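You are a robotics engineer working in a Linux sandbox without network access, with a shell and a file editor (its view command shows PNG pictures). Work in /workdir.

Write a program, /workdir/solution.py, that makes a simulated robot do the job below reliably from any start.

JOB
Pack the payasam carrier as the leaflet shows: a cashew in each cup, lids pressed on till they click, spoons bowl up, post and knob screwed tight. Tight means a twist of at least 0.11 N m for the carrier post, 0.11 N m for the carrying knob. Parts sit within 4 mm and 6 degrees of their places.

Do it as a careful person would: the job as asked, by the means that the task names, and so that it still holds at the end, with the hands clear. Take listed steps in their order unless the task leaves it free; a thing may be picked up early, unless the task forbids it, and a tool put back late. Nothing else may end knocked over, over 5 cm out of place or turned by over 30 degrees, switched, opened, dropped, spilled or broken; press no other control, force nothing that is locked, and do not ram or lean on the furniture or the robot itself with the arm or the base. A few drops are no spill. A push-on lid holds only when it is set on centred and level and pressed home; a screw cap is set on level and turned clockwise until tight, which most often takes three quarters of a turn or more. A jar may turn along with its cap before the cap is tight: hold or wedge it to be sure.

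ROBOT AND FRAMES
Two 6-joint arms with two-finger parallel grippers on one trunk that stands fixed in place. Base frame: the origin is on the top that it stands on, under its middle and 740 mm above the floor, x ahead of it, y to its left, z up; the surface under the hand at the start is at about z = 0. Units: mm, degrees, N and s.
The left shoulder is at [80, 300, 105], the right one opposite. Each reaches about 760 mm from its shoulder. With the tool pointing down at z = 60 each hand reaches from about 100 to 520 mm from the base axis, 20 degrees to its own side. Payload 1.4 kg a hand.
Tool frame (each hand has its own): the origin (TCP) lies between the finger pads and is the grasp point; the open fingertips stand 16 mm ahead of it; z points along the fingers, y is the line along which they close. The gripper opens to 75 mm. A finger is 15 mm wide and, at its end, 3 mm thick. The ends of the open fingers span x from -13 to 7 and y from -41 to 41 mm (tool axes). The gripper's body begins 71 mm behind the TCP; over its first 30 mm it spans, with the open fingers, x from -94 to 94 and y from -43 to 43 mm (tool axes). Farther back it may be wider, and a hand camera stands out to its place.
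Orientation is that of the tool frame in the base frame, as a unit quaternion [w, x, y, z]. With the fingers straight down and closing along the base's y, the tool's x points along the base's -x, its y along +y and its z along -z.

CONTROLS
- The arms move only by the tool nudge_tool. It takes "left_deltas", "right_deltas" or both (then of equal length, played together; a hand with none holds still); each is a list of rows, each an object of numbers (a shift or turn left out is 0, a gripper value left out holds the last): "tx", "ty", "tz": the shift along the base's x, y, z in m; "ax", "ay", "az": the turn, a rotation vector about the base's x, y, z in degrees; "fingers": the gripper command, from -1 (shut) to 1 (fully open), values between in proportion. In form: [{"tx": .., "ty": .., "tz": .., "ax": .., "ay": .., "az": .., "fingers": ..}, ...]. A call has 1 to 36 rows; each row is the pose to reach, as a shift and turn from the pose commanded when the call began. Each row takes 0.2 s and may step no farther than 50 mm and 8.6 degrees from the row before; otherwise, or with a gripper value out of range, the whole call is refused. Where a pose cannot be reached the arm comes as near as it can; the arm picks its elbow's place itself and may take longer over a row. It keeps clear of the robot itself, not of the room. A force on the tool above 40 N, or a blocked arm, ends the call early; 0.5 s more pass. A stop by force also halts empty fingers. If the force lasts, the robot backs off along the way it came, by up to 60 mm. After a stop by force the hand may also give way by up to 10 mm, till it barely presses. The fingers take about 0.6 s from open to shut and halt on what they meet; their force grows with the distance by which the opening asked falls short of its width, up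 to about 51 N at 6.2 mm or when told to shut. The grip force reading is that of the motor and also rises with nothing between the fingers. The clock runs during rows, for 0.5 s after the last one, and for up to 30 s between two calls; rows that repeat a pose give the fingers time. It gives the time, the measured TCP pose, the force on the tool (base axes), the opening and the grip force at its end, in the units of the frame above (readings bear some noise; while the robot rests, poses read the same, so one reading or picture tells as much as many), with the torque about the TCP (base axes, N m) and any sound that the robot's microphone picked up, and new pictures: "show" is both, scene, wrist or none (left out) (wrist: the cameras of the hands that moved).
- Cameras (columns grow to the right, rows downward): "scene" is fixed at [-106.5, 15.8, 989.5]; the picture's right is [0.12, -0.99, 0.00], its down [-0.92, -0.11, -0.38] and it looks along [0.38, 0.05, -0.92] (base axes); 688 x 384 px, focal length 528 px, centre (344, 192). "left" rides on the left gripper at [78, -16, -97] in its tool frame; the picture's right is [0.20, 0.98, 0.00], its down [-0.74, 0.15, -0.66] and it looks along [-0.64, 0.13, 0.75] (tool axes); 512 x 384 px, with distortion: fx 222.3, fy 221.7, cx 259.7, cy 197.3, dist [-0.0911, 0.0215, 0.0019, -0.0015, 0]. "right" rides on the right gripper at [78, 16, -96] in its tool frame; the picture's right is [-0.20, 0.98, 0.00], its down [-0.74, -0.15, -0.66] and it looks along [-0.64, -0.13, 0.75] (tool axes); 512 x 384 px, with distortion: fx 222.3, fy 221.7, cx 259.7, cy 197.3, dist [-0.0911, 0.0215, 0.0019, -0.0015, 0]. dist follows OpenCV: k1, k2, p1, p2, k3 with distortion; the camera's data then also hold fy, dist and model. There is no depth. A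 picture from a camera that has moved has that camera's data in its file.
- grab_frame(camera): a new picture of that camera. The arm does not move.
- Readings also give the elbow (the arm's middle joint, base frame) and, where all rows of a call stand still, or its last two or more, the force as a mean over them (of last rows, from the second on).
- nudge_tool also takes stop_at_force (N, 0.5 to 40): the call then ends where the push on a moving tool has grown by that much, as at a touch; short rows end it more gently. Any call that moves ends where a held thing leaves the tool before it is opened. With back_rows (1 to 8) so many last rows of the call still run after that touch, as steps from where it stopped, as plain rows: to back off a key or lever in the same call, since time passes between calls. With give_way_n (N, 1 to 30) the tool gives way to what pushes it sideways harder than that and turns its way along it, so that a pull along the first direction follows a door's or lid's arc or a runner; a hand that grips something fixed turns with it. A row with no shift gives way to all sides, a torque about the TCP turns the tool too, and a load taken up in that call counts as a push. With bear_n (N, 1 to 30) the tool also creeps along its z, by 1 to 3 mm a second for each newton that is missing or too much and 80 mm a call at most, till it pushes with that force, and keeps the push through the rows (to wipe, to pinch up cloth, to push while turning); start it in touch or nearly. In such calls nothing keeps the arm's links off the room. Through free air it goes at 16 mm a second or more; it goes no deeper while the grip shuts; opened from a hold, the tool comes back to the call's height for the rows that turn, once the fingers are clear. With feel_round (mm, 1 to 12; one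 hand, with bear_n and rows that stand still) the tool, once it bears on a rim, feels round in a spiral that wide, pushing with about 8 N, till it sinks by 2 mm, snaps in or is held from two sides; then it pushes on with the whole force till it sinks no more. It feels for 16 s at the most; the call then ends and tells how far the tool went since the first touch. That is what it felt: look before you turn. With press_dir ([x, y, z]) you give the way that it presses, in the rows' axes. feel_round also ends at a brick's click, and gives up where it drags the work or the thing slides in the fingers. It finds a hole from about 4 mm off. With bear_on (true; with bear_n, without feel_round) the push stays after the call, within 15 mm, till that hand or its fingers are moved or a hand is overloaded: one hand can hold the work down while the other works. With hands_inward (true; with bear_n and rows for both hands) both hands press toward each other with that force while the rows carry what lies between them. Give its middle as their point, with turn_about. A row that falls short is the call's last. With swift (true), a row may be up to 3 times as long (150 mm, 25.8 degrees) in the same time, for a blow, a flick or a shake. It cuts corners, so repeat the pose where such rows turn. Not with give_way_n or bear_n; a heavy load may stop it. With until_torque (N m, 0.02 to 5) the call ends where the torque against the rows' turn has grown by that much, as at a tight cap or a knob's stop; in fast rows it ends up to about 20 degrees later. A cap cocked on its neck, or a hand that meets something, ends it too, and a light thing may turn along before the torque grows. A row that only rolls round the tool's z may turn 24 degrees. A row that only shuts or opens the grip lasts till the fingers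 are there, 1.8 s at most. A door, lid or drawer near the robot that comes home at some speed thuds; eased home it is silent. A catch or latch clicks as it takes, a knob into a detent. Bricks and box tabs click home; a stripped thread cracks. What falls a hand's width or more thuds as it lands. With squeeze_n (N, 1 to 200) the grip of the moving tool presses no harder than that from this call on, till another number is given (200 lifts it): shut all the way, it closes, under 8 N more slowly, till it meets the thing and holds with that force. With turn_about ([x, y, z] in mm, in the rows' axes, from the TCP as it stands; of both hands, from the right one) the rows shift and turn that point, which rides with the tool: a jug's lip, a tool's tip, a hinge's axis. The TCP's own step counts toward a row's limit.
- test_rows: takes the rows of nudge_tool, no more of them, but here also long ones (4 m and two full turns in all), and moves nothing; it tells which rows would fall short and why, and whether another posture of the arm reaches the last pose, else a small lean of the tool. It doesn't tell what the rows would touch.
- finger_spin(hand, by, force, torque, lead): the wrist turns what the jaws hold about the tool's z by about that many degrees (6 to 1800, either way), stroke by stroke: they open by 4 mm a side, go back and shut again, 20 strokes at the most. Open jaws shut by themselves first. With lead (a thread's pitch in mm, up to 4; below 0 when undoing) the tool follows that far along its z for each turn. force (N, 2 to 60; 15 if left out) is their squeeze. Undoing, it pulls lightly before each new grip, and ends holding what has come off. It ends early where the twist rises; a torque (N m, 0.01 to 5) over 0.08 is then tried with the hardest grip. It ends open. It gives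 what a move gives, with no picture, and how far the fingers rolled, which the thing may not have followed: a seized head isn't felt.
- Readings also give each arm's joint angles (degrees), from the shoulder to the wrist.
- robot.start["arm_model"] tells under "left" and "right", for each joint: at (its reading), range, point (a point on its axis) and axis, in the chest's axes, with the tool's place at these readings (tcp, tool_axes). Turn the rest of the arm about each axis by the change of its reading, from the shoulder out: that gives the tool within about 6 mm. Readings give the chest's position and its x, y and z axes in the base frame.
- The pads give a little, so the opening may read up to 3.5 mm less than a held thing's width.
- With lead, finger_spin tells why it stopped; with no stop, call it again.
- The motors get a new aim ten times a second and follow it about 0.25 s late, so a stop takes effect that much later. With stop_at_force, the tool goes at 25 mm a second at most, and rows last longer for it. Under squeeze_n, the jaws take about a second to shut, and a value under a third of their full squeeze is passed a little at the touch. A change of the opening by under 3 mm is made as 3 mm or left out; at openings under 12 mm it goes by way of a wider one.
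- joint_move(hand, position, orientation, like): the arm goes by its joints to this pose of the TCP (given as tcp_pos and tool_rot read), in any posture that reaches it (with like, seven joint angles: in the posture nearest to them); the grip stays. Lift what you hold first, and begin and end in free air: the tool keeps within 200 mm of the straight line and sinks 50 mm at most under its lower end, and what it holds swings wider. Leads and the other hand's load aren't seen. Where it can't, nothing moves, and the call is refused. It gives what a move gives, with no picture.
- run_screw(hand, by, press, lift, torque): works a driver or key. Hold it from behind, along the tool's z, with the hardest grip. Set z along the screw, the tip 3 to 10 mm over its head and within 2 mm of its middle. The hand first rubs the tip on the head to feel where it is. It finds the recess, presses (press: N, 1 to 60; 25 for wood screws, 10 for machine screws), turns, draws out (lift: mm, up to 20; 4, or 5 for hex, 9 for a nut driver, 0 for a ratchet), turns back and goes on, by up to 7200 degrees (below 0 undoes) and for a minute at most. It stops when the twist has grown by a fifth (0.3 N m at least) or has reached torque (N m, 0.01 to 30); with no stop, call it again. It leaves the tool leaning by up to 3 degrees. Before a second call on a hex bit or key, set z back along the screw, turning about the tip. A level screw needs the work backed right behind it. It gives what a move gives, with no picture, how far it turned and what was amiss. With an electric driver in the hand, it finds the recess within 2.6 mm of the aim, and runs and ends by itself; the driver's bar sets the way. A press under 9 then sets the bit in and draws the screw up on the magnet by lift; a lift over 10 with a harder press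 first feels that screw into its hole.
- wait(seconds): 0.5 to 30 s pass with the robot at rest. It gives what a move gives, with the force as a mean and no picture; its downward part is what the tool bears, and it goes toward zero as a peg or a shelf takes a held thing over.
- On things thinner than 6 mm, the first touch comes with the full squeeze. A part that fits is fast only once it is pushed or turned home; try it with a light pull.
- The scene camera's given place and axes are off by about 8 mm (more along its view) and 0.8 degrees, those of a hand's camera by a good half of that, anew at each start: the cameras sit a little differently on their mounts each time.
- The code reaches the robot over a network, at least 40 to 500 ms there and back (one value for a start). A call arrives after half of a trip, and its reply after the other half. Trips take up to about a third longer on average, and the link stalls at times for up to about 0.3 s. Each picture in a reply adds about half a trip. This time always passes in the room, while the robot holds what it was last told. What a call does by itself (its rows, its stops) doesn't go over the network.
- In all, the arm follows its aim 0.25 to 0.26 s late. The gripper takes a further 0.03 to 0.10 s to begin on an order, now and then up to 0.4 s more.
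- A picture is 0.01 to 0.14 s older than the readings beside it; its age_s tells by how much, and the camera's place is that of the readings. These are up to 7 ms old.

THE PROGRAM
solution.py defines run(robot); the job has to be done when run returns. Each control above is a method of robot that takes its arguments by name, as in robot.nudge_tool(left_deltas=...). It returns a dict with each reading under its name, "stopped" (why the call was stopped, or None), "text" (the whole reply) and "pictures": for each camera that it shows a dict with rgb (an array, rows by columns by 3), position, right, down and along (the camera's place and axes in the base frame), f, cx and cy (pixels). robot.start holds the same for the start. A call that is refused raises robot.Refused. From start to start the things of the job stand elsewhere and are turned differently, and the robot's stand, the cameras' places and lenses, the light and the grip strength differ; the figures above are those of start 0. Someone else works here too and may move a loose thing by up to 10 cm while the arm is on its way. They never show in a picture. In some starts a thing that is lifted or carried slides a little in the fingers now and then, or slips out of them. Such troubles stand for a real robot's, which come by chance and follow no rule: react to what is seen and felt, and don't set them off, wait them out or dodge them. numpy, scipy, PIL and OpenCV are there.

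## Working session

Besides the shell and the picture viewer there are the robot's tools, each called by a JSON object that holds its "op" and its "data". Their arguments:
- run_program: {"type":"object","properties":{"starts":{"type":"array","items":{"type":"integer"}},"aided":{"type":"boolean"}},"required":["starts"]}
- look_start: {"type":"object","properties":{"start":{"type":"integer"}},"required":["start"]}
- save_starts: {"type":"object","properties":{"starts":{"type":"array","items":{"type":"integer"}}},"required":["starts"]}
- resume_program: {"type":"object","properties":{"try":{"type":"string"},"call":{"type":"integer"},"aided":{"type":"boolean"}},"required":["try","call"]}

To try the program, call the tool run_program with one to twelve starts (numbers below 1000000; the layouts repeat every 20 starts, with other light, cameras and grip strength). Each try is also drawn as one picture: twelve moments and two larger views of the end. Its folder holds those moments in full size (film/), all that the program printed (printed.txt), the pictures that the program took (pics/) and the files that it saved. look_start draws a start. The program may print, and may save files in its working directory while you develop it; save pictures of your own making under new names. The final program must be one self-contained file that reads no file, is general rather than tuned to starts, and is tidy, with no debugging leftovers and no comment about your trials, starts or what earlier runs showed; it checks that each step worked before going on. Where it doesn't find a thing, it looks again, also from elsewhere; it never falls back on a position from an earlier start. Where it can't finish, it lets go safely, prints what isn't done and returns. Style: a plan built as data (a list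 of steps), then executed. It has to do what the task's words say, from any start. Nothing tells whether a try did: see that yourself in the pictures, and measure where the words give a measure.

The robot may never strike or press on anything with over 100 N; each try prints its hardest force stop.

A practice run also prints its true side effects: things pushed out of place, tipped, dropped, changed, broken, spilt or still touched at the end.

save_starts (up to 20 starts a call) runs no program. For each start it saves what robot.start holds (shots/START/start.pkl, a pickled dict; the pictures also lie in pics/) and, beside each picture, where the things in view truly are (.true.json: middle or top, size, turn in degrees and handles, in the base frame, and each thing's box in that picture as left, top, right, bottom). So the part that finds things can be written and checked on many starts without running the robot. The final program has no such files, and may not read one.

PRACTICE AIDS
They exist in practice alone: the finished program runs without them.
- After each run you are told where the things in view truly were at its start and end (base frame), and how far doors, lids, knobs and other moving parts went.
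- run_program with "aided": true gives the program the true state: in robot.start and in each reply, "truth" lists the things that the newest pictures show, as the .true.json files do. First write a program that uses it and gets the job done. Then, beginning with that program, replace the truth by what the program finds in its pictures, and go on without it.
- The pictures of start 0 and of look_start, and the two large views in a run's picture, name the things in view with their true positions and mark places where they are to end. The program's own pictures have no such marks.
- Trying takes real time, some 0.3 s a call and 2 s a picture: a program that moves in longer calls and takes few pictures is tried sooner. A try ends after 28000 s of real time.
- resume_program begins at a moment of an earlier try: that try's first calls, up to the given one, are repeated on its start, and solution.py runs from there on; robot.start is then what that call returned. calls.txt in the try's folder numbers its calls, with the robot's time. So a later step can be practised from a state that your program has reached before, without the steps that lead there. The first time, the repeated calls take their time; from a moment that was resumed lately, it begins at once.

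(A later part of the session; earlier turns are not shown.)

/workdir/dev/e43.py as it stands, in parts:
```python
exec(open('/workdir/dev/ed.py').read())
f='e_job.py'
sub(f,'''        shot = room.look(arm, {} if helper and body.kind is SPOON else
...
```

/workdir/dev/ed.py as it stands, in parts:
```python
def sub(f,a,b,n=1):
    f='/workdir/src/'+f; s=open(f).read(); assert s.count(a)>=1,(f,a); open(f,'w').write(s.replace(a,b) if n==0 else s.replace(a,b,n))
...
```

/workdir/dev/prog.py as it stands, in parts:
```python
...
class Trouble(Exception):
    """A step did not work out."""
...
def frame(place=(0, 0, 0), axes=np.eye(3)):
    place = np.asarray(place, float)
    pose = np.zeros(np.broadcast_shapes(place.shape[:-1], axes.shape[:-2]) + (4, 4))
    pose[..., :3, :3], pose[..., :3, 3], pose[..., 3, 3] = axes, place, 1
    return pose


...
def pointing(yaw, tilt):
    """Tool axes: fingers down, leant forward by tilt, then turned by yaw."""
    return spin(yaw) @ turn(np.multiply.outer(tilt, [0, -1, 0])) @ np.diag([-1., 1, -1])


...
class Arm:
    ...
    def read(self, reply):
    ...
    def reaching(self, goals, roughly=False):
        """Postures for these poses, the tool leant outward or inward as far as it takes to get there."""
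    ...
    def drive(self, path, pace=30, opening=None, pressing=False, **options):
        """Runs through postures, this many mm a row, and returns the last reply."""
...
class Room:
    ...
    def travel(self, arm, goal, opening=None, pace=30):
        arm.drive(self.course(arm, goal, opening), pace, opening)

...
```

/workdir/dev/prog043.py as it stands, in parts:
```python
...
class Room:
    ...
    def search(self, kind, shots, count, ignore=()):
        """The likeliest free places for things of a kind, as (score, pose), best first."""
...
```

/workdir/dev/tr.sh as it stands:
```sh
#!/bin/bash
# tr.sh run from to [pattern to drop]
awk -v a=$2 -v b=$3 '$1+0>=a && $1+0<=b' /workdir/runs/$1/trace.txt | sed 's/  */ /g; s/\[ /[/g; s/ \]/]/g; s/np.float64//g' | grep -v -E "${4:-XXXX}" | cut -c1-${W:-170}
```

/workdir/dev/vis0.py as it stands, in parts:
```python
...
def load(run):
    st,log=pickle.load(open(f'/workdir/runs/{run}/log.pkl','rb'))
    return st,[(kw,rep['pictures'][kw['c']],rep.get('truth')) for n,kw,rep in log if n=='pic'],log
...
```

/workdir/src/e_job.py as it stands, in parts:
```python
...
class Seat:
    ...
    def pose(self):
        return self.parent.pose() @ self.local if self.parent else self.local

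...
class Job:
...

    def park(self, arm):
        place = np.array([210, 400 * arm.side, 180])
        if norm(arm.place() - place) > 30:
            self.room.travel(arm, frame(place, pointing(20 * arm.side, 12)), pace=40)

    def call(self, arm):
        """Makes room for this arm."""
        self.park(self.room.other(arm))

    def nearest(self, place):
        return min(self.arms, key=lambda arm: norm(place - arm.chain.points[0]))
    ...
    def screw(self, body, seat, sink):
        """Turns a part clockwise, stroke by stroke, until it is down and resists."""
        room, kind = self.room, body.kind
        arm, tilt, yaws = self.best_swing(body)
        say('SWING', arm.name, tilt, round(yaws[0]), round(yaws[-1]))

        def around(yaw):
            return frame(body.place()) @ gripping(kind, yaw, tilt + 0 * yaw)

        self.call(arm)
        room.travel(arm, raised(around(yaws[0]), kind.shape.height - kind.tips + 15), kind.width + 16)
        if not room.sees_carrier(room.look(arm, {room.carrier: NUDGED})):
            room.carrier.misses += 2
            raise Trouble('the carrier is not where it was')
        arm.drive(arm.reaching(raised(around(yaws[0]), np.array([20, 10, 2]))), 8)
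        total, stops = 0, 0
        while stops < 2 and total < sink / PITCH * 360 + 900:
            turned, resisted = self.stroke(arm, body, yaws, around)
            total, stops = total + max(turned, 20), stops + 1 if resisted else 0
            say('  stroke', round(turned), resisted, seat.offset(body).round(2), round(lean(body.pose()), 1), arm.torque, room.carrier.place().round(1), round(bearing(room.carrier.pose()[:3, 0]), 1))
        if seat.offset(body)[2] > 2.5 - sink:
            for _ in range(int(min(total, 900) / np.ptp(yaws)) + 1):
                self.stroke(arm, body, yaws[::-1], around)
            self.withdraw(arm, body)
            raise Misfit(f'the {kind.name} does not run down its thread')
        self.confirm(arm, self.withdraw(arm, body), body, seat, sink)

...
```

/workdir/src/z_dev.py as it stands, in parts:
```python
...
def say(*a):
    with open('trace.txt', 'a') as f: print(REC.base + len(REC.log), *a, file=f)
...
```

```bash
cd /workdir && W=190 dev/tr.sh 043_start99 745 900 'look|reach' ; echo ------; W=190 dev/tr.sh 043_start218 705 740 'reach'; echo -----; W=190 dev/tr.sh 043_start202 1015 1045 'reach'
```

```text
748 settle 3 [-1. -1. 5.5] -> [0.4 -0.5 -0.] [-0.1 -0.1 -0.1]
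750 settle 0 [0.5 -0.3 0.9] -> [0.5 -0.3 0.9] [-0.2 0.4 -0.2]
751 first [0.7 -0.8 23.8] 0.2 [6.4 4.7 2.]
753 seen [0.1 -0.6 23.6] 0.2
756 second [0.3 -0.6 -0.] 1.0 [1.5 0.4 3.2]
760 placed [0.6 -0.7 -0.4] 1.1 0.53
760 TRUE plate [0. 0.] 74.0 tilt 0 yaw -21
760 CKPT after 13 True
760 STEP 14 washer on the post
763 ROUTE washer [190. -305. 0.] [314. -78. 79.] 21.3 right 15.0 -40 300.0 [-3. -0. 0.] direct
768 settle 1 [1.4 0.1 1.9] -> [0.3 -0.2 0.4] [-0.1 -0.3 -0.1]
770 settle 1 [0.7 0. 0.8] -> [-0.3 0.1 0.9] [-0. -0.6 0.3]
772 TROUBLE something is under the right hand's fingers
779 ROUTE washer [190. -305. 0.] [314. -78. 79.] 23.4 right -20.0 0 60.0 [-3. -0. 0.] direct
783 settle 1 [-0.2 -0.5 1.7] -> [0.8 -0.5 -0.8] [-0. -0.4 -0.3]
789 settle 5 [0.1 -0.4 -1.4] -> [0.5 0.4 0.5] [-0.2 -0.4 0.7]
796 width 20.4
799 helper [204] 117
802 clamped 17.9
804 settle 1 [0. 1.4 4.1] -> [-0.6 0.3 -0.1] [0.1 0.2 0.2]
813 settle 7 [-1. -0.8 -0.2] -> [-0.2 -0.2 0.6] [-0.1 -0.1 0.1]
814 first [-1.4 0.5 18.8] 0.2 [0.5 0.5 2.1]
815 stirred [-0.9 0.2 17.3] 0.1 [-2.8 -2.2 -1.]
817 seen [-1. 0.6 16.9] 0.3
820 second [-0.9 0.5 16.9] 0.3 [-1.2 -2.1 -1.1]
823 second [1.7 -0.4 18.7] 0.2 [-0.7 0.7 1.6]
827 TROUBLE something is in the right hand's way
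838 settle 1 [0.9 -0.5 3.7] -> [1.2 -0.4 -0.4] [-0.4 0.1 -0.1]
845 ROUTE washer [190. -307. 1.] [314. -78. 79.] 24.9 right 10.0 -40 310.0 [-3. -0. 0.] direct
848 settle 0 [0.3 -0.7 1.3] -> [0.3 -0.7 1.3] [-0.5 -0.1 -0.4]
853 settle 4 [0.6 -0.5 1.7] -> [0.9 0.3 -1.1] [-0.2 0.3 0.4]
855 TROUBLE something is under the right hand's fingers
870 ROUTE washer [189. -307. -1.] [314. -78. 79.] 24.7 right 5.0 91 310.0 [-6. -0. 0.] direct
873 settle 0 [-1. -0.4 -0.3] -> [-1. -0.4 -0.3] [0.5 -0. 0.3]
875 settle 1 [-0.5 -0.8 -0.5] -> [-0.2 0.1 -1.] [0.2 0.1 0.5]
880 width 20.2
883 helper [150] 146
886 clamped 17.4
890 settle 3 [-0.8 2.8 7.] -> [1.6 -0. -0.1] [0. -0.4 -0.]
900 settle 8 [1.6 -0.4 0.8] -> [-0.4 -0.4 1.1] [-0.3 -0.1 0.5]
------
705 look r [0.5 0.5 0.5] plate:0.59/1.0 carrier:0.37/0.3
706 settle 0 [-1.4 -0.4 1.3] -> [-1.4 -0.4 1.3] [-0.2 -0.3 -0.6]
707 look r [0.3 -0.4 -0.2] plate:0.63/0.9 carrier:0.42/0.3
709 settle 1 [-1.2 -0.5 2.3] -> [-1. -0.4 -0.2] [-0.2 0. -0.1]
710 look r [-0.1 -0.3 -0.1] carrier:0.42/0.3
711 settle 1 [-1.1 -0.8 -0.3] -> [-0. -0.1 -0.8] [-0.2 -0.3 0.]
716 look r [1.1 0.5 0.8] plate:0.58/0.7 carrier:0.40/0.3 ERR[1. -0. -0.] 0/1
716 width 18.9
718 look r [-0.1 -0.5 -0.] carrier:0.39/0.3 plate:0.50/0.7 ERR[1. 0. -1.] 1/1
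719 helper [104] 120
720 look r [-0.1 0. 0.] carrier:0.39/0.3 plate:0.54/0.7 ERR[2. 1. -2.] 1/1
721 look l [0.7 -0.7 0.1] carrier:0.45/0.5 plate:0.46/0.7 ERR[1. -0. -1.] 1/1
725 TROUBLE something is in the right hand's way
733 look r [0.3 0.7 0.2] plate:0.58/0.7 carrier:0.41/0.3 ERR[0. 0. 0.] 1/1
735 settle 1 [-2.6 -0.7 4.3] -> [-0.8 -1.1 -1.9] [-0.3 0.3 -0.]
740 look r [0.7 0.6 0.5] plate:0.59/0.9 carrier:0.46/0.3
740 ROUTE plate [262. -236. 5.] [326. 121. 67.] 2.4 right 20.0 -31 10.0 [0. 0. 0.] direct
-----
1016 look r [0.4 0.2 1.1] spoon:0.58/0.6>[3.2 -4.6 0. -3.5 -3.5 -1.9] spoon:0.13/0.7
1019 settle 2 [0.6 -2. -1.8] -> [-0.6 -0.3 0.3] [0.1 -0. -0.1]
1020 look r [0.4 0.1 1.3] spoon:0.54/0.6>[0.4 -0.3 -0. -0.2 -0.2 1.] spoon:0.10/0.7 stand:0.25/0.6
1022 settle 1 [-2.3 -0.7 -0.] -> [-0.3 0.1 0.1] [0.2 0. -0.3]
1023 look r [0.5 0.3 0.2] spoon:0.19/0.7 spoon:0.20/0.7 stand:0.23/1.0
1023 settle 0 [0.2 0.4 0.2] -> [0.2 0.4 0.2] [0.2 0.5 0.9]
1027 look r [0.4 0.2 0.6] spoon:0.56/0.8>[5.8 -0.1 -4.4 0.1 4.8 -0.1] spoon:0.10/0.7 ERR[-1. 0. -2.] 5/4
1027 width 20.1
1029 look r [-1.6 -0.1 -2.1] carrier:0.36/0.1 spoon:0.49/0.8 spoon:0.08/0.6 ERR[-1. 1. -1.] 2/1
1030 helper [154] 134
1031 look r [0.3 0.4 0.8] carrier:0.39/0.1 spoon:0.51/0.8>[0.3 0. -0.9 0. 1.2 -0.] spoon:0.10/0.6 ERR[-0. 1. -1.] 2/2
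1032 look l [1.3 0.2 0.8] carrier:0.41/0.5 spoon:0.50/0.8>[-0.5 -0.2 1.5 0.1 0.3 0.] ERR[1. 1. -1.] 2/3
1035 TROUBLE something is in the right hand's way
1042 look r [-0.2 -0.1 -0.2] carrier:0.44/0.1 spoon:0.42/0.8 spoon:0.20/0.8 ERR[1. 1. -2.] 1/0
1043 helper [104] 128
1044 look r [0.2 0.1 0.3] carrier:0.41/0.1 spoon:0.43/0.8 spoon:0.18/0.8 ERR[1. 0. -2.] 1/1
1045 look l [0.3 -0.7 0.1] carrier:0.37/0.3 spoon:0.17/0.6 ERR[1. 0. -2.] 1/1
```

```bash
cd /workdir && cat > /tmp/lg.py <<'E'
import pickle,sys,numpy as np
run,a,b=sys.argv[1],int(sys.argv[2]),int(sys.argv[3])
st,log=pickle.load(open(f'/workdir/runs/{run}/log.pkl','rb'))
for i in range(a,b+1):
    n,kw,r=log[i-1]
    if n=='grab_frame': print(i,n,kw); continue
    if n=='test_rows': print(i,n,r['text'][:200]); continue
    side='left' if 'left_deltas' in kw else 'right'
    rows=kw.get(side+'_deltas',[])
    last={k:round(v*(1000 if k[0]=='t' else 1),1) for k,v in rows[-1].items()}
    odd=[l for l in r['text'].split('\n') if l and not l.startswith(('left_','right_','left joints','right joints','time','chest','pic','truth'))]
    print(i,side,len(rows),list(last.values()),r[side+'_tcp_pos'],r[side+'_ft_force'],r[side+'_joint angles'],r['stopped'],' '.join(odd)[:200])
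E
python3 /tmp/lg.py 043_start218 717 727; echo; python3 /tmp/lg.py 043_start202 1028 1037; echo;  python3 /tmp/lg.py 043_start99 812 829
```

```text
717 right 20 [58.6, 352.2, 96.8, -0.7, -0.1, 37.1] [321.9, 121.5, 141.4] [1.4, 0.3, -0.6] [57.9, 48.5, 0.0, 31.7, 78.3, 89.3, -0.5] None 
718 grab_frame {'camera': 'right'}
719 left 20 [75.3, -150.4, -56.6, -15.3, -30.4, -92.7, 1.0] [286.6, 253.9, 122.0] [2.1, 2.1, 2.6] [-8.5, -16.8, 0.0, 123.0, 65.8, 48.1, -76.7] None 
720 grab_frame {'camera': 'right'}
721 grab_frame {'camera': 'left'}
722 right 1 [3.0, 1.4, -2.2, 1.7, -0.7, 0.6] [324.9, 122.4, 125.7] [0.7, 1.9, 0.0] [57.8, 47.4, 0.0, 37.4, 74.0, 89.2, -0.9] None 
723 right 1 [0.6, -0.2, 5.1, 1.3, -0.6, 0.2] [324.3, 122.7, 135.1] [4.8, 8.1, 2.1] [57.6, 44.5, 0.0, 40.8, 71.5, 88.7, -1.1] None 
724 right 1 [3.0, -1.7, -6.8, -1.5, -0.1, -0.4] [326.1, 121.6, 136.0] [-8.4, -11.2, -8.1] [57.7, 44.6, 0.0, 40.5, 71.7, 89.4, -1.3] None 
725 right 1 [-1.3, 1.2, -4.7, -0.1, 1.1, -0.7] [325.9, 122.0, 135.8] [-0.5, 0.4, -0.1] [57.5, 44.7, 0.0, 40.2, 71.9, 89.0, -1.1] None 
726 left 1 [0.0, 0.0, 0.0, -0.0, -0.0, 0.0, 1.0] [286.5, 253.7, 121.6] [3.3, 1.4, 1.8] [-8.5, -16.9, 0.0, 123.1, 65.7, 48.1, -76.7] None 
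727 left 3 [1.4, 0.1, 26.8, -0.1, 0.8, -0.0] [286.9, 252.9, 144.7] [-1.8, -0.2, -2.4] [-8.5, -16.8, 0.0, 117.8, 70.9, 47.8, -76.9] None 

1028 right 23 [-84.0, 344.0, 16.1, 2.8, -1.2, 3.6] [318.6, 153.9, 158.1] [2.7, 11.9, 3.8] [68.1, 42.2, 0.0, 44.4, 68.5, 127.9, 64.0] None 
1029 grab_frame {'camera': 'right'}
1030 left 21 [60.5, -94.4, -58.9, -22.7, -33.7, -84.9, 1.0] [269.0, 298.1, 122.2] [-0.2, 0.9, 2.9] [-22.6, -12.1, 0.0, 119.7, 78.6, 46.7, -90.1] None 
1031 grab_frame {'camera': 'right'}
1032 grab_frame {'camera': 'left'}
1033 right 1 [-5.5, 0.9, -7.9, -0.2, -2.7, 0.6] [314.1, 153.3, 149.3] [2.7, 9.4, 3.9] [69.2, 39.2, 0.0, 52.5, 62.7, 130.0, 64.0] None 
1034 right 1 [-1.3, 1.6, -3.3, 0.3, 0.4, 0.6] [313.9, 154.3, 146.9] [3.4, 10.4, 3.5] [69.2, 38.5, 0.0, 54.5, 60.8, 129.9, 63.4] None 
1035 right 1 [0.5, 0.6, -4.6, -0.8, 0.4, -0.1] [313.8, 154.1, 146.1] [-2.5, -10.4, -4.9] [69.2, 38.5, 0.0, 54.5, 60.8, 129.8, 63.4] None 
1036 left 1 [0.0, 0.0, 0.0, 0.0, -0.0, -0.0, 1.0] [267.9, 297.6, 121.5] [-0.3, 0.4, 1.5] [-22.5, -12.1, 0.0, 119.9, 78.6, 46.7, -90.1] None 
1037 left 3 [-0.1, -0.0, 31.3, 0.4, -1.0, 0.0] [265.7, 296.9, 145.0] [0.2, -0.8, -2.1] [-22.6, -12.3, 0.0, 114.7, 84.5, 46.8, -90.0] None 

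812 right 1 [-0.3, 1.5, -8.8, 0.3, 0.9, -0.9] [327.6, -77.7, 141.3] [-1.6, -2.7, -0.8] [61.5, 20.1, 0.0, 90.1, 78.9, 124.2, -78.6] None 
813 right 1 [-4.1, 1.3, -4.4, -0.6, 0.5, 0.7] [326.5, -75.9, 140.3] [0.6, -1.8, 2.1] [61.8, 20.2, 0.0, 90.2, 78.8, 124.2, -78.6] None 
814 right 4 [-0.2, -1.2, -10.0, -0.2, 0.0, -0.0] [326.0, -77.2, 135.0] [0.5, 0.5, 2.1] [61.8, 20.1, 0.0, 91.5, 77.7, 124.2, -78.6] None right hand out of reach, approached as far as the arm can: row 4 (row 4: the arm would meet the other arm; short by 4.0 mm and 0.0 degrees)
815 right 19 [0.8, -1.1, 5.1, 0.6, -0.2, 0.2] [326.8, -77.3, 133.4] [-2.8, -2.2, -1.0] [61.7, 20.1, 0.0, 91.7, 77.3, 124.1, -79.0] None right hand out of reach, approached as far as the arm can: row 14 (row 14: the arm would meet the other arm; short by 4.0 mm and 0.0 degrees)
816 grab_frame {'camera': 'right'}
817 grab_frame {'camera': 'left'}
818 right 5 [-0.0, -0.3, -20.2, -0.6, 0.2, -0.6] [326.9, -77.3, 133.5] [-1.2, -2.1, -1.1] [61.7, 20.1, 0.0, 91.7, 77.3, 124.1, -79.0] None right hand out of reach, approached as far as the arm can: row 1 (row 1: the arm would meet the other arm; short by 4.0 mm and 1.0 degrees)
819 grab_frame {'camera': 'right'}
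820 grab_frame {'camera': 'left'}
821 right 6 [0.1, -0.2, -2.9, 0.0, -0.0, -0.0] [327.9, -74.9, 135.4] [-0.7, 0.7, 1.6] [61.7, 20.1, 0.0, 91.2, 77.1, 124.2, -79.3] None 
822 grab_frame {'camera': 'right'}
823 grab_frame {'camera': 'left'}
824 right 2 [1.2, 1.8, 35.3, -0.1, 0.1, -0.1] [328.4, -75.0, 163.9] [-0.7, -3.2, -2.7] [61.6, 20.2, 0.0, 84.8, 84.2, 124.2, -79.5] None 
825 left 26 [-127.1, 277.4, 55.6, 28.7, 32.9, 110.9] [333.4, 112.7, 137.4] [-2.5, -0.4, -4.2] [19.2, 5.3, 0.0, 100.6, 64.7, 45.5, -72.6] None left hand out of reach, approached as far as the arm can: row 1 (row 1: the arm would meet the other arm; short by 5.0 mm and 0.0 degrees)
826 right 3 [-1.2, -2.0, -20.8, 0.2, -0.2, -0.4] [329.2, -74.9, 164.7] [-0.8, -1.6, -2.8] [61.5, 20.2, 0.0, 84.5, 84.2, 124.2, -79.5] None right hand out of reach, approached as far as the arm can: row 1 (row 1: the arm would meet the other arm; short by 5.0 mm and 0.0 degrees)
827 right 3 [-1.6, -2.7, -21.9, -0.0, -0.1, -0.4] [329.2, -74.9, 164.7] [-2.1, -2.8, -2.5] [61.5, 20.2, 0.0, 84.5, 84.2, 124.2, -79.5] None right hand out of reach, approached as far as the arm can: row 1 (row 1: the arm would meet the other arm; short by 7.0 mm and 0.0 degrees)
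828 left 1 [0.0, 0.0, 0.0, 0.0, 0.0, 0.0, 1.0] [333.2, 112.6, 138.2] [-0.3, -1.7, -2.2] [19.3, 5.2, 0.0, 100.5, 64.7, 45.5, -72.6] None 
829 left 2 [6.5, -2.5, 16.6, -0.5, -1.3, -0.0] [333.3, 112.6, 138.2] [1.0, -0.3, -2.7] [19.3, 5.2, 0.0, 100.5, 64.7, 45.5, -72.6] None left hand out of reach, approached as far as the arm can: row 1 (row 1: the arm would meet the other arm; short by 13.0 mm and 1.0 degrees)
```

```bash
cd /workdir && python3 /tmp/lg.py 043_start99 797 806; echo; python3 /tmp/lg.py 043_start99 829 842
```

```text
797 right 34 [135.7, 234.0, 107.5, -2.1, 8.5, 137.9] [329.1, -83.6, 149.2] [-1.1, -3.9, -0.4] [57.4, 17.2, 0.0, 87.3, 80.7, 115.0, -84.2] None 
798 grab_frame {'camera': 'right'}
799 left 25 [122.3, -277.4, -60.6, -27.4, -31.9, -111.4, 1.0] [335.4, 112.0, 127.1] [-2.4, 1.1, 0.1] [19.3, 5.1, 0.0, 103.2, 61.2, 45.7, -72.2] None 
800 grab_frame {'camera': 'right'}
801 grab_frame {'camera': 'left'}
802 right 1 [0.0, 0.0, 0.0, 0.0, 0.0, 0.0, -1.0] [329.0, -82.9, 149.4] [-1.7, -3.7, -2.0] [57.5, 17.2, 0.0, 87.1, 80.7, 115.0, -84.3] None 
803 right 2 [-5.3, 5.3, -8.1, -6.0, -7.4, 0.0] [326.6, -75.4, 144.0] [1.0, -0.1, 1.6] [61.7, 20.1, 0.0, 89.2, 79.5, 123.8, -78.9] None 
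804 right 1 [0.0, -1.0, -4.5, -0.3, -0.2, -0.1] [326.1, -76.3, 139.7] [0.8, -0.1, 1.5] [61.8, 20.1, 0.0, 90.3, 78.8, 123.8, -78.9] None 
805 grab_frame {'camera': 'right'}
806 grab_frame {'camera': 'left'}

829 left 2 [6.5, -2.5, 16.6, -0.5, -1.3, -0.0] [333.3, 112.6, 138.2] [1.0, -0.3, -2.7] [19.3, 5.2, 0.0, 100.5, 64.7, 45.5, -72.6] None left hand out of reach, approached as far as the arm can: row 1 (row 1: the arm would meet the other arm; short by 13.0 mm and 1.0 degrees)
830 left 2 [-0.4, 0.1, 9.2, 0.0, 0.1, 0.0] [332.6, 112.0, 139.4] [4.6, 0.1, -0.1] [19.4, 5.0, 0.0, 100.5, 64.7, 45.5, -72.5] None left hand out of reach, approached as far as the arm can: row 2 (row 2: the arm would meet the other arm; short by 8.0 mm and 0.0 degrees)
831 left 2 [1.3, -0.1, 4.0, 0.2, 0.3, -0.8] [334.2, 112.0, 148.4] [-4.4, 0.3, -2.1] [19.3, 5.1, 0.0, 98.3, 66.9, 45.4, -73.7] None 
832 right 1 [0.0, 0.0, 0.0, 0.0, 0.0, 0.0, -1.0] [329.3, -74.8, 165.0] [-1.4, -1.6, -2.3] [61.5, 20.2, 0.0, 84.5, 84.2, 124.2, -79.5] None 
833 right 2 [-0.4, -0.6, 26.9, 2.7, -3.3, 0.5] [329.9, -74.5, 185.8] [0.0, 0.3, -2.0] [61.7, 18.5, 0.0, 82.1, 85.9, 125.0, -79.2] None 
834 left 25 [-127.4, 272.4, 29.2, 27.7, 32.0, 110.9] [211.6, 383.2, 179.5] [0.9, 0.3, 3.5] [-29.6, -19.6, 0.0, 107.3, 82.3, 86.2, -11.4] None 
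835 right 35 [-141.2, -237.4, -133.7, 7.0, -3.3, -137.2] [189.4, -311.9, 65.2] [-0.6, 0.5, 1.9] [1.3, 8.4, 0.0, 122.0, 78.7, 94.5, -2.5] None 
836 grab_frame {'camera': 'right'}
837 right 3 [0.6, -1.1, -21.2, 0.0, -0.5, -0.6] [189.3, -313.1, 41.9] [0.6, 0.2, 1.8] [0.6, 10.7, 0.0, 125.0, 73.0, 94.4, -2.4] None 
838 right 1 [-0.7, 0.3, -3.6, 0.5, 0.4, 0.0] [189.7, -313.1, 38.0] [0.1, 0.3, 2.0] [0.6, 11.8, 0.0, 125.1, 72.4, 94.3, -2.5] None 
839 right 4 [-0.0, -0.1, -10.3, -0.2, -0.3, 0.2] [189.5, -312.9, 30.1] [-0.5, 1.2, 4.6] [0.7, 12.6, 0.0, 126.2, 70.3, 94.3, -2.5] None 
840 right 1 [-0.5, -0.0, 0.5, -0.0, 0.2, -0.0] [189.4, -313.1, 30.2] [1.9, 0.7, 3.7] [0.7, 12.5, 0.0, 126.2, 70.3, 94.4, -2.5] None 
841 right 1 [0.0, 0.0, 0.0, 0.0, 0.0, 0.0, -0.1] [188.0, -313.4, 29.1] [-0.1, 0.4, 1.5] [0.6, 12.5, 0.0, 126.6, 70.1, 94.3, -2.6] None 
842 right 4 [5.4, 0.0, 26.9, 0.0, -1.7, -0.0] [190.8, -313.5, 49.2] [-0.8, 0.2, -2.7] [0.6, 10.0, 0.0, 123.8, 74.8, 94.4, -2.6] None 
```

```bash
cd /workdir && python3 - <<'E'
import glob,re,collections
res=[]
for f in sorted(glob.glob('runs/0[34]*_start*/trace.txt')):
    cur=None
    for l in open(f):
        m=re.search(r'helper \[ *(\d+)\] (\d+)',l)
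        if m:
            cur=[f,int(l.split()[0]),int(m.group(1)),int(m.group(2)),False]; res.append(cur)
        elif 'STEP' in l: cur=None
        elif 'other arm' in l and cur: cur[4]=True
h=collections.Counter(); g=collections.Counter()
for r in res:
    k=min(r[3]//5*5,160); h[k]+=1; g[k]+=r[4]
for k in sorted(h): print(k,h[k],g[k])
print([r[:4] for r in res if r[4]])
E
```

```text
115 161 3
120 166 2
125 113 0
130 61 0
135 38 0
140 4 0
145 5 0
[['runs/035_start25/trace.txt', 355, 153, 115], ['runs/042_start93/trace.txt', 783, 154, 122], ['runs/042_start93/trace.txt', 893, 154, 123], ['runs/042_start99/trace.txt', 792, 204, 117], ['runs/043_start99/trace.txt', 799, 204, 117]]
```

```bash
cd /workdir && python3 - <<'E'
import glob,re,collections
res=[]
for f in sorted(glob.glob('runs/04*_start*/trace.txt')):
    for l in open(f):
        m=re.search(r'helper \[ *(\d+)\] (\d+)',l)
        if m: res.append((int(m.group(1)),int(m.group(2))))
h=collections.Counter((i//50,d>=125) for i,d in res)
for k in sorted(h): print(k,h[k])
print(collections.Counter(i for i,d in res).most_common(20))
E
cat dev/ld.py
```

```text
(1, False) 5
(2, False) 92
(2, True) 26
(3, False) 118
(3, True) 121
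(4, False) 3
(4, True) 2
[(150, 148), (100, 44), (152, 39), (104, 32), (151, 23), (102, 20), (154, 19), (101, 12), (153, 7), (125, 5), (103, 5), (54, 4), (204, 3), (200, 2), (156, 1), (177, 1), (157, 1), (52, 1)]
"""load a checkpoint offline"""
import sys; sys.path.insert(0,'/workdir/dev')
src=open('/workdir/dev/prog.py').read()+open('/workdir/src/z_dev.py').read()
exec(src)
np.set_printoptions(suppress=True,linewidth=200)
class _R: start=None; Refused=Exception
REC=_Rec(_R())
def say(*a): print(*a)
```

```bash
cd /workdir && cat dev/ed.py dev/x9.py && python3 - <<'E'
exec(open('dev/ed.py').read())
sub('e_job.py','''    def park(self, arm):
        place = np.array([210, 400 * arm.side, 180])
        if norm(arm.place() - place) > 30:
            self.room.travel(arm, frame(place, pointing(20 * arm.side, 12)), pace=40)
''','''    def park(self, arm):
        """Takes a hand to its own side, backing it away first where the other arm keeps it from rising."""
        place = np.array([210, 400 * arm.side, 180])
        for _ in range(3):
            if norm(arm.place() - place) > 30:
                self.room.travel(arm, frame(place, pointing(20 * arm.side, 12)), pace=40)
            if norm(arm.place() - place) < 80:
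                return
            arm.drive(arm.reaching(frame((0, 25 * arm.side, 0)) @ arm.pose(), roughly=True))
''')
sub('e_job.py','''        say('SWING', arm.name, tilt, round(yaws[0]), round(yaws[-1]))
''','''        if len(yaws) < 4:
            raise Trouble(f'no arm can turn the {kind.name}')
        say('SWING', arm.name, tilt, round(yaws[0]), round(yaws[-1]))
''')
E
cat > build.sh <<'E'
#!/bin/bash
cd /workdir; cat src/[a-e]_*.py > dev/prog.py
if [ "$1" = final ]; then grep -v "^ *say(" dev/prog.py > solution.py; else cat dev/prog.py src/z_dev.py $1 > solution.py; fi
python3 -m py_compile solution.py
E
grep CKPT runs/043_start99/trace.txt | tail -8
```

```text
def sub(f,a,b,n=1):
    f='/workdir/src/'+f; s=open(f).read(); assert s.count(a)>=1,(f,a); open(f,'w').write(s.replace(a,b) if n==0 else s.replace(a,b,n))
def cut(f,a,b,new):
    f='/workdir/src/'+f; s=open(f).read(); i=s.index(a); j=s.index(b,i+1) if b else len(s); open(f,'w').write(s[:i]+new+s[j:])
_CANDS = [('035_start23', 735, 15), ('035_start25', 647, 15), ('035_start20', 766, 15), ('035_start21', 741, 15)]
def experiment(robot):
    def gap(c):
        try: j = resume(*c[:2])
        except FileNotFoundError: return 999
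        return sum(norm(a.reading[:3, 3] - robot.start[a.name + '_tcp_pos']) for a in j.arms)
    c = min(_CANDS, key=gap); print(c, gap(c))
    job = resume(*c[:2]); globals()["ATTEMPTS"] = 5
    for step in PLAN[:c[2]]:
        if step not in job.done and not job.attempt(step): break
    job.leave(); print('done', len(job.done))
715 CKPT after 12 True
760 CKPT after 13 True
913 CKPT after 14 True
1114 CKPT after 15 True
1156 CKPT after 16 True
1201 CKPT after 17 True
1244 CKPT after 18 True
1341 CKPT after 19 True
```

```bash
cd /workdir && ./build.sh
```

```text
(no output)
```

{"op": "run_program", "data": {"starts": [99,209,221,225,230,236], "aided": true}}

```text
start 99: the program ran to its end; ended at 2291 s after 1376 calls; force stops 0; side effects: none; picture: runs/044_start99/film.png
truly, at the start (base frame, mm): carrier base middle [315.0, -80.0, 22.0], turned -90.0 degrees; payasam cup middle [289.0, 102.0, 32.0], turned 161.0 degrees; fried cashew middle [247.0, 275.0, 9.0], turned 90.0 degrees; payasam spoon middle [414.0, -240.0, 56.0], turned -90.0 degrees; payasam cup middle [300.0, 183.0, 32.0], turned -163.0 degrees; fried cashew middle [432.0, 125.0, 9.0], turned -28.0 degrees; payasam spoon middle [414.0, -290.0, 56.0], turned -90.0 degrees; payasam cup middle [375.0, 90.0, 32.0], turned 90.0 degrees; fried cashew middle [326.0, 287.0, 9.0], turned -109.0 degrees; payasam spoon middle [414.0, -340.0, 56.0], turned -90.0 degrees; payasam cup middle [405.0, 200.0, 32.0], turned 59.0 degrees; fried cashew middle [270.0, 241.0, 9.0], turned 179.0 degrees; payasam spoon middle [414.0, -390.0, 56.0], turned -90.0 degrees; keeper plate middle [265.0, -433.0, 10.0], turned 90.0 degrees; thick washer middle [190.0, -307.0, 4.0], turned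 95.0 degrees; cup lid middle [253.0, -245.0, 10.0], turned 90.0 degrees
truly, at the end (base frame, mm): carrier base middle [315.0, -81.0, 22.0], turned -90.0 degrees; payasam cup middle [355.0, -40.0, 35.0], turned 141.0 degrees; payasam spoon middle [317.0, -159.0, 59.0], turned -90.0 degrees; payasam cup middle [274.0, -119.0, 35.0], turned 147.0 degrees; payasam spoon middle [317.0, -3.0, 59.0], turned -89.0 degrees; payasam cup middle [356.0, -120.0, 35.0], turned 70.0 degrees; payasam spoon middle [240.0, -80.0, 59.0], turned -92.0 degrees; payasam cup middle [275.0, -42.0, 35.0], turned 19.0 degrees; payasam spoon middle [395.0, -81.0, 59.0], turned -90.0 degrees; keeper plate middle [315.0, -80.0, 74.0], turned 154.0 degrees; thick washer middle [315.0, -81.0, 84.0], turned 49.0 degrees; cup lid middle [274.0, -119.0, 60.0], turned 169.0 degrees; cup lid middle [355.0, -40.0, 60.0], turned 139.0 degrees; cup lid middle [275.0, -42.0, 60.0], turned 109.0 degrees; cup lid middle [356.0, -120.0, 60.0], turned 150.0 degrees; carrying knob middle [315.0, -81.0, 108.0], turned 71.0 degrees
post screwed on the stud: the post is not where it was
washer on the post: something is under the right hand's fingers
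washer on the post: something is under the right hand's fingers
spoon in tube 2: the spoon does not sit right
spoon in tube 4: there is no room for the fingers at the spoon
spoon in tube 4: the spoon does not sit right
The carrier is packed.
real 3083 cpu 205

start 209: the program ran to its end; ended at 243 s after 129 calls; force stops 0; side effects: none; picture: runs/044_start209/film.png
truly, at the start (base frame, mm): carrier base middle [315.0, -180.0, 22.0], turned -90.0 degrees; payasam cup middle [269.0, -28.0, 32.0], turned -107.0 degrees; fried cashew middle [247.0, 175.0, 9.0], turned 90.0 degrees; payasam spoon middle [416.0, -342.0, 56.0], turned -91.0 degrees; payasam cup middle [265.0, 80.0, 32.0], turned 90.0 degrees; fried cashew middle [351.0, 169.0, 9.0], turned -157.0 degrees; payasam spoon middle [416.0, -392.0, 56.0], turned -91.0 degrees; payasam cup middle [375.0, -10.0, 32.0], turned 90.0 degrees; fried cashew middle [192.0, 46.0, 5.0], turned 89.0 degrees; payasam spoon middle [415.0, -442.0, 56.0], turned -91.0 degrees; payasam cup middle [403.0, 64.0, 32.0], turned -152.0 degrees; fried cashew middle [420.0, 205.0, 9.0], turned -97.0 degrees; payasam spoon middle [415.0, -492.0, 56.0], turned -91.0 degrees; keeper plate middle [266.0, -533.0, 10.0], turned 89.0 degrees; thick washer middle [351.0, -499.0, 8.0], turned 89.0 degrees; cup lid middle [256.0, -345.0, 10.0], turned 89.0 degrees
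truly, at the end (base frame, mm): carrier base middle [315.0, -180.0, 22.0], turned -90.0 degrees; payasam cup middle [269.0, -28.0, 32.0], turned -107.0 degrees; fried cashew middle [247.0, 175.0, 9.0], turned 90.0 degrees; payasam spoon middle [416.0, -342.0, 56.0], turned -91.0 degrees; payasam cup middle [265.0, 80.0, 32.0], turned 90.0 degrees; fried cashew middle [351.0, 169.0, 9.0], turned -157.0 degrees; payasam spoon middle [416.0, -392.0, 56.0], turned -91.0 degrees; payasam cup middle [375.0, -10.0, 32.0], turned 90.0 degrees; fried cashew middle [192.0, 46.0, 5.0], turned 89.0 degrees; payasam spoon middle [415.0, -442.0, 56.0], turned -91.0 degrees; payasam cup middle [403.0, 64.0, 32.0], turned -152.0 degrees; fried cashew middle [420.0, 205.0, 9.0], turned -97.0 degrees; payasam spoon middle [415.0, -492.0, 56.0], turned -91.0 degrees; keeper plate middle [266.0, -533.0, 10.0], turned 89.0 degrees; thick washer middle [351.0, -499.0, 8.0], turned 89.0 degrees; cup lid middle [256.0, -345.0, 10.0], turned 89.0 degrees
post screwed on the stud: the post is not where it was
post screwed on the stud: no arm can bring a post there
post screwed on the stud: no arm can bring a post there
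post screwed on the stud: no arm can bring a post there
post screwed on the stud: no arm can bring a post there
post screwed on the stud: no arm can bring a post there
post screwed on the stud: no arm can bring a post there
post screwed on the stud: no arm can bring a post there
post screwed on the stud: no arm can bring a post there
post screwed on the stud: no arm can bring a post there
post screwed on the stud: no arm can bring a post there
post screwed on the stud: no arm can bring a post there
Not done: post screwed on the stud; cup 1 in its ring; cup 2 in its ring; cup 3 in its ring; cup 4 in its ring; cashew in cup 1; cashew in cup 2; cashew in cup 3; cashew in cup 4; lid pressed on cup 1; lid pressed on cup 2; lid pressed on cup 3; lid pressed on cup 4; keeper plate on the post; washer on the post; knob screwed on the post; spoon in tube 1; spoon in tube 2; spoon in tube 3; spoon in tube 4
real 261 cpu 41

start 221: the program ran to its end; ended at 2001 s after 1397 calls; force stops 0; side effects: none; picture: runs/044_start221/film.png
truly, at the start (base frame, mm): carrier base middle [315.0, -27.0, 22.0], turned -93.0 degrees; payasam cup middle [265.0, 140.0, 32.0], turned 90.0 degrees; fried cashew middle [247.0, 325.0, 9.0], turned 90.0 degrees; payasam spoon middle [414.0, -190.0, 56.0], turned -90.0 degrees; payasam cup middle [322.0, 252.0, 32.0], turned 160.0 degrees; fried cashew middle [252.0, 282.0, 9.0], turned 79.0 degrees; payasam spoon middle [414.0, -240.0, 56.0], turned -90.0 degrees; payasam cup middle [375.0, 140.0, 32.0], turned 90.0 degrees; fried cashew middle [363.0, 347.0, 9.0], turned 63.0 degrees; payasam spoon middle [414.0, -290.0, 56.0], turned -90.0 degrees; payasam cup middle [419.0, 249.0, 32.0], turned 117.0 degrees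; fried cashew middle [189.0, 173.0, 5.0], turned 168.0 degrees; payasam spoon middle [414.0, -340.0, 56.0], turned -90.0 degrees; keeper plate middle [265.0, -383.0, 10.0], turned 90.0 degrees; thick washer middle [373.0, -344.0, 8.0], turned -177.0 degrees; cup lid middle [253.0, -195.0, 10.0], turned 90.0 degrees
truly, at the end (base frame, mm): carrier base middle [315.0, -27.0, 22.0], turned -93.0 degrees; payasam cup middle [352.0, -69.0, 35.0], turned 78.0 degrees; payasam spoon middle [314.0, -105.0, 59.0], turned -91.0 degrees; payasam spoon middle [239.0, -24.0, 59.0], turned -91.0 degrees; payasam cup middle [276.0, 16.0, 35.0], turned 67.0 degrees; payasam spoon middle [396.0, -31.0, 59.0], turned -97.0 degrees; payasam cup middle [272.0, -64.0, 35.0], turned 44.0 degrees; payasam spoon middle [321.0, 51.0, 59.0], turned -93.0 degrees; keeper plate middle [315.0, -27.0, 74.0], turned 159.0 degrees; thick washer middle [315.0, -27.0, 84.0], turned -118.0 degrees; cup lid middle [352.0, -69.0, 60.0], turned 57.0 degrees; cup lid middle [358.0, 11.0, 60.0], turned 128.0 degrees; cup lid middle [272.0, -64.0, 60.0], turned -54.0 degrees; cup lid middle [276.0, 16.0, 60.0], turned 126.0 degrees; carrying knob middle [315.0, -27.0, 108.0], turned 143.0 degrees; teal tray middle [325.0, -295.0, 20.0], turned -90.0 degrees
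cup 1 in its ring: something is in the right hand's way
cup 1 in its ring: the cup is not where it was
spoon in tube 2: the spoon does not sit right
spoon in tube 3: the spoon does not sit right
spoon in tube 4: the spoon does not sit right
spoon in tube 4: the spoon does not sit right
The carrier is packed.
real 2825 cpu 162

start 225: the program ran to its end; ended at 2314 s after 1197 calls; force stops 0; side effects: none; picture: runs/044_start225/film.png
truly, at the start (base frame, mm): carrier base middle [315.0, 120.0, 22.0], turned -90.0 degrees; payasam cup middle [247.0, 289.0, 32.0], turned 83.0 degrees; payasam spoon middle [414.0, -40.0, 56.0], turned -90.0 degrees; payasam cup middle [218.0, 431.0, 32.0], turned 21.0 degrees; fried cashew middle [407.0, 472.0, 9.0], turned 20.0 degrees; payasam spoon middle [414.0, -90.0, 56.0], turned -90.0 degrees; payasam cup middle [362.0, 292.0, 32.0], turned 65.0 degrees; fried cashew middle [206.0, 353.0, 9.0], turned 21.0 degrees; payasam spoon middle [414.0, -140.0, 56.0], turned -90.0 degrees; payasam cup middle [324.0, 394.0, 32.0], turned 112.0 degrees; fried cashew middle [396.0, 368.0, 9.0], turned 86.0 degrees; payasam spoon middle [414.0, -190.0, 56.0], turned -90.0 degrees; keeper plate middle [265.0, -233.0, 10.0], turned 90.0 degrees; thick washer middle [350.0, -198.0, 8.0], turned 90.0 degrees; cup lid middle [241.0, -33.0, 10.0], turned 124.0 degrees; cup lid middle [238.0, -131.0, 10.0], turned -61.0 degrees
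truly, at the end (base frame, mm): carrier base middle [315.0, 120.0, 22.0], turned -90.0 degrees; payasam cup middle [274.0, 80.0, 35.0], turned 13.0 degrees; payasam spoon middle [396.0, 120.0, 59.0], turned -91.0 degrees; payasam cup middle [354.0, 81.0, 35.0], turned -58.0 degrees; payasam spoon middle [318.0, 42.0, 59.0], turned -90.0 degrees; payasam cup middle [274.0, 160.0, 35.0], turned 35.0 degrees; payasam spoon middle [239.0, 120.0, 59.0], turned -85.0 degrees; payasam cup middle [354.0, 160.0, 35.0], turned 84.0 degrees; payasam spoon middle [318.0, 198.0, 59.0], turned -92.0 degrees; keeper plate middle [314.0, 120.0, 74.0], turned 133.0 degrees; thick washer middle [315.0, 120.0, 84.0], turned 122.0 degrees; cup lid middle [274.0, 80.0, 60.0], turned 144.0 degrees; cup lid middle [274.0, 160.0, 60.0], turned -71.0 degrees; cup lid middle [354.0, 81.0, 60.0], turned 140.0 degrees; cup lid middle [354.0, 160.0, 60.0], turned 169.0 degrees; carrying knob middle [315.0, 120.0, 108.0], turned 129.0 degrees
cashew in cup 4: the left arm was stopped: stopped in row 23 (left hand): the held thing left the tool; the commanded pose is now the measured one
lid pressed on cup 4: something is under the left hand's fingers
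The carrier is packed.
real 3012 cpu 198

start 230: the program ran to its end; ended at 152 s after 106 calls; force stops 0; side effects: none; picture: runs/044_start230/film.png
truly, at the start (base frame, mm): carrier base middle [325.0, 14.0, 22.0], turned -90.0 degrees; payasam cup middle [265.0, 190.0, 32.0], turned 90.0 degrees; fried cashew middle [247.0, 375.0, 9.0], turned 90.0 degrees; payasam spoon middle [414.0, -140.0, 56.0], turned -90.0 degrees; payasam cup middle [303.0, 295.0, 32.0], turned 21.0 degrees; fried cashew middle [223.0, 312.0, 9.0], turned 140.0 degrees; payasam spoon middle [414.0, -190.0, 56.0], turned -90.0 degrees; payasam cup middle [410.0, 189.0, 32.0], turned -86.0 degrees; fried cashew middle [355.0, 360.0, 9.0], turned 133.0 degrees; payasam spoon middle [414.0, -240.0, 56.0], turned -90.0 degrees; payasam cup middle [375.0, 280.0, 32.0], turned 90.0 degrees; fried cashew middle [231.0, 260.0, 9.0], turned 102.0 degrees; payasam spoon middle [414.0, -290.0, 56.0], turned -90.0 degrees; keeper plate middle [265.0, -333.0, 10.0], turned 90.0 degrees; thick washer middle [350.0, -298.0, 8.0], turned 90.0 degrees; cup lid middle [253.0, -145.0, 10.0], turned 90.0 degrees
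truly, at the end (base frame, mm): carrier base middle [325.0, 14.0, 22.0], turned -90.0 degrees; payasam cup middle [265.0, 190.0, 32.0], turned 90.0 degrees; fried cashew middle [247.0, 375.0, 9.0], turned 90.0 degrees; payasam spoon middle [414.0, -140.0, 56.0], turned -90.0 degrees; payasam cup middle [303.0, 295.0, 32.0], turned 21.0 degrees; fried cashew middle [223.0, 312.0, 9.0], turned 140.0 degrees; payasam spoon middle [414.0, -190.0, 56.0], turned -90.0 degrees; payasam cup middle [410.0, 189.0, 32.0], turned -86.0 degrees; fried cashew middle [355.0, 360.0, 9.0], turned 133.0 degrees; payasam spoon middle [414.0, -240.0, 56.0], turned -90.0 degrees; payasam cup middle [375.0, 280.0, 32.0], turned 90.0 degrees; fried cashew middle [231.0, 260.0, 9.0], turned 102.0 degrees; payasam spoon middle [414.0, -290.0, 56.0], turned -90.0 degrees; keeper plate middle [265.0, -333.0, 10.0], turned 90.0 degrees; thick washer middle [350.0, -298.0, 8.0], turned 90.0 degrees; cup lid middle [253.0, -145.0, 10.0], turned 90.0 degrees
post screwed on the stud: there is no room for the fingers at the post
post screwed on the stud: no arm can bring a post there
post screwed on the stud: no arm can bring a post there
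post screwed on the stud: no arm can bring a post there
post screwed on the stud: no arm can bring a post there
post screwed on the stud: no arm can bring a post there
post screwed on the stud: no arm can bring a post there
post screwed on the stud: no arm can bring a post there
post screwed on the stud: no arm can bring a post there
post screwed on the stud: no arm can bring a post there
post screwed on the stud: no arm can bring a post there
post screwed on the stud: no arm can bring a post there
Not done: post screwed on the stud; cup 1 in its ring; cup 2 in its ring; cup 3 in its ring; cup 4 in its ring; cashew in cup 1; cashew in cup 2; cashew in cup 3; cashew in cup 4; lid pressed on cup 1; lid pressed on cup 2; lid pressed on cup 3; lid pressed on cup 4; keeper plate on the post; washer on the post; knob screwed on the post; spoon in tube 1; spoon in tube 2; spoon in tube 3; spoon in tube 4
real 198 cpu 42

start 236: the program ran to its end; ended at 2073 s after 1269 calls; force stops 0; side effects: none; picture: runs/044_start236/film.png
truly, at the start (base frame, mm): carrier base middle [273.0, 25.0, 22.0], turned -88.0 degrees; payasam cup middle [215.0, 190.0, 32.0], turned 90.0 degrees; fried cashew middle [197.0, 375.0, 9.0], turned 90.0 degrees; payasam spoon middle [359.0, -144.0, 56.0], turned -93.0 degrees; payasam cup middle [257.0, 326.0, 32.0], turned -142.0 degrees; fried cashew middle [144.0, 359.0, 5.0], turned -78.0 degrees; payasam spoon middle [356.0, -194.0, 56.0], turned -93.0 degrees; fried cashew middle [379.0, 193.0, 9.0], turned -169.0 degrees; payasam spoon middle [354.0, -244.0, 56.0], turned -93.0 degrees; payasam cup middle [303.0, 240.0, 32.0], turned -83.0 degrees; fried cashew middle [323.0, 401.0, 9.0], turned -2.0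 degrees; payasam spoon middle [351.0, -294.0, 56.0], turned -93.0 degrees; keeper plate middle [200.0, -329.0, 10.0], turned 87.0 degrees; thick washer middle [287.0, -298.0, 8.0], turned 87.0 degrees; cup lid middle [198.0, -140.0, 10.0], turned 87.0 degrees; cup lid middle [193.0, -225.0, 10.0], turned 87.0 degrees
truly, at the end (base frame, mm): carrier base middle [273.0, 25.0, 22.0], turned -88.0 degrees; payasam cup middle [235.0, -17.0, 35.0], turned 32.0 degrees; payasam spoon middle [279.0, -53.0, 59.0], turned -90.0 degrees; payasam cup middle [312.0, 68.0, 35.0], turned -143.0 degrees; payasam spoon middle [198.0, 22.0, 59.0], turned -90.0 degrees; payasam spoon middle [274.0, 103.0, 59.0], turned -87.0 degrees; payasam cup middle [232.0, 63.0, 35.0], turned -131.0 degrees; payasam spoon middle [354.0, 28.0, 59.0], turned -93.0 degrees; keeper plate middle [273.0, 25.0, 74.0], turned -173.0 degrees; thick washer middle [274.0, 25.0, 84.0], turned 136.0 degrees; cup lid middle [312.0, 68.0, 60.0], turned 99.0 degrees; cup lid middle [232.0, 63.0, 60.0], turned 170.0 degrees; cup lid middle [316.0, -14.0, 60.0], turned 130.0 degrees; cup lid middle [235.0, -17.0, 60.0], turned 140.0 degrees; carrying knob middle [273.0, 25.0, 108.0], turned 143.0 degrees; teal tray middle [275.0, 285.0, 6.0], turned -90.0 degrees
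cup 1 in its ring: the cup is not where it was
The carrier is packed.
real 2917 cpu 171
```

```bash
cd /workdir && W=230 dev/tr.sh 044_start209 0 140 'reach' | grep -v "^[0-9]* look\|no arm" ; W=260 dev/tr.sh 044_start209 92 130 'reach|no arm' | grep look; echo -------; W=230 dev/tr.sh 044_start230 0 140 'reach' | grep -v "^[0-9]* look\|no arm"; W=260 dev/tr.sh 044_start230 88 130 'reach|no arm' | grep look
```

```text
69 NOTICED plate [265. -535. 4.] 0.31 0.53
69 NOTICED cup [270. -28. 4.] 0.38 0.48
69 NOTICED cup [267. 80. 4.] 0.36 0.46
69 NOTICED cup [375. -10. 4.] 0.3 0.45
69 NOTICED cup [405. 65. 4.] 0.25 0.4
69 NOTICED lid [336. -346. 4.] 0.47 0.64
69 NOTICED lid [336. -433. 4.] 0.42 0.63
69 NOTICED lid [252. -430. 4.] 0.37 0.64
69 NOTICED lid [252. -346. 4.] 0.4 0.6
69 NOTICED knob [356. -560. 4.] 0.22 0.38
69 NOTICED washer [348. -500. 4.] 0.3 0.36
69 NOTICED post [500. 432. 0.] 0.14 0.34
69 NOTICED spoon [402. -490. 4.] 0.21 0.48
69 NOTICED spoon [404. -338. 4.] 0.17 0.49
69 NOTICED spoon [412. -442. 4.] 0.2 0.44
69 NOTICED spoon [404. -550. 4.] 0.22 0.38
69 NOTICED cashew [192. 46. 0.] 0.27 0.5
69 NOTICED cashew [248. 176. 4.] 0.29 0.46
69 NOTICED cashew [352. 170. 4.] 0.27 0.39
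69 NOTICED cashew [422. 208. 4.] 0.24 0.33
75 NOTICED spoon [402. -550. 4.] 0.22 0.45
75 NOTICED spoon [402. -490. 4.] 0.21 0.42
75 NOTICED spoon [412. -342. 4.] 0.15 0.44
75 NOTICED spoon [402. -440. 4.] 0.18 0.37
75 CKPT survey
75 STEP 0 post screwed on the stud
75 ROUTE post [500. 432. 0.] [309. -179. 12.] 1.0 left 25.0 20 300.0 [0. 0. 0.] direct
78 TROUBLE the post is not where it was
81 LOST post [500. 432. 0.]
104 NOTICED post [514. -372. 0.] 0.23 0.23
124 CKPT after 0 False
92 look r [0.4 -0.1 -0.5] carrier:0.39/0.9 spoon:0.48/0.6>[-1.7 -2.4 -0. -1.7 3.2 0.]
94 look r [0.3 0. -0.1] carrier:0.38/0.9
96 look r [1.1 0.3 -0.3] carrier:0.36/0.6 spoon:0.56/0.6>[4.8 -2.4 0.1 -1. 4.7 0.] spoon:0.48/0.6>[4.6 -2.2 0.1 -0.4 5.1 -0.] spoon:0.61/0.5>[-3.9 0.7 -0.1 -1. 1.5 -0.]
98 look r [0.3 0.3 -0.4] spoon:0.17/0.7 spoon:0.32/0.3>[-2.7 1.4 -0. 1. 1.8 -0.] lid:0.22/0.8
100 look r [-0.2 0.9 0.1] spoon:0.42/0.7>[-2.1 0.5 0. -3.6 -5.9 -0.1] stand:0.42/1.0>[6.7 -1.1 0. -0. 0. -0.] stand:0.38/1.0>[6.3 -1.2 0. 0. -0. -0.]
102 look r [-0.6 0.6 0.7] carrier:0.37/0.7 spoon:0.14/1.0 stand:0.55/0.8>[7. -1. 0. -0. 0. 0.]
104 look r [0.2 0.4 -0.4] carrier:0.40/1.0
-------
69 NOTICED plate [265. -335. 4.] 0.27 0.54
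69 NOTICED cup [264. 191. 4.] 0.4 0.52
69 NOTICED cup [300. 296. 4.] 0.4 0.5
69 NOTICED cup [372. 281. 4.] 0.31 0.42
69 NOTICED cup [405. 191. 4.] 0.29 0.42
69 NOTICED lid [252. -145. 4.] 0.58 0.68
69 NOTICED lid [324. -226. 4.] 0.55 0.7
69 NOTICED lid [252. -229. 4.] 0.56 0.69
69 NOTICED lid [336. -145. 4.] 0.52 0.68
69 NOTICED knob [354. -356. 4.] 0.32 0.49
69 NOTICED washer [346. -298. 4.] 0.32 0.41
69 NOTICED post [408. -350. 4.] 0.25 0.33
69 NOTICED spoon [412. -290. 4.] 0.19 0.43
69 NOTICED spoon [402. -188. 4.] 0.19 0.38
69 NOTICED spoon [400. -138. 4.] 0.15 0.35
69 NOTICED spoon [412. -240. 4.] 0.16 0.33
69 NOTICED cashew [244. 374. 4.] 0.37 0.52
69 NOTICED cashew [220. 310. 4.] 0.35 0.47
69 NOTICED cashew [228. 260. 4.] 0.31 0.47
69 NOTICED cashew [350. 360. 4.] 0.32 0.43
75 NOTICED spoon [412. -290. 4.] 0.19 0.43
75 NOTICED spoon [410. -240. 4.] 0.17 0.42
75 NOTICED spoon [410. -140. 4.] 0.17 0.4
75 NOTICED spoon [402. -350. 4.] 0.17 0.39
75 CKPT survey
75 STEP 0 post screwed on the stud
75 ROUTE post [416. -344. 4.] [319. 13. 12.] 11.9 right 0.0 10 90.0 [-0. 0. 0.] direct
77 TROUBLE there is no room for the fingers at the post
101 CKPT after 0 False
```

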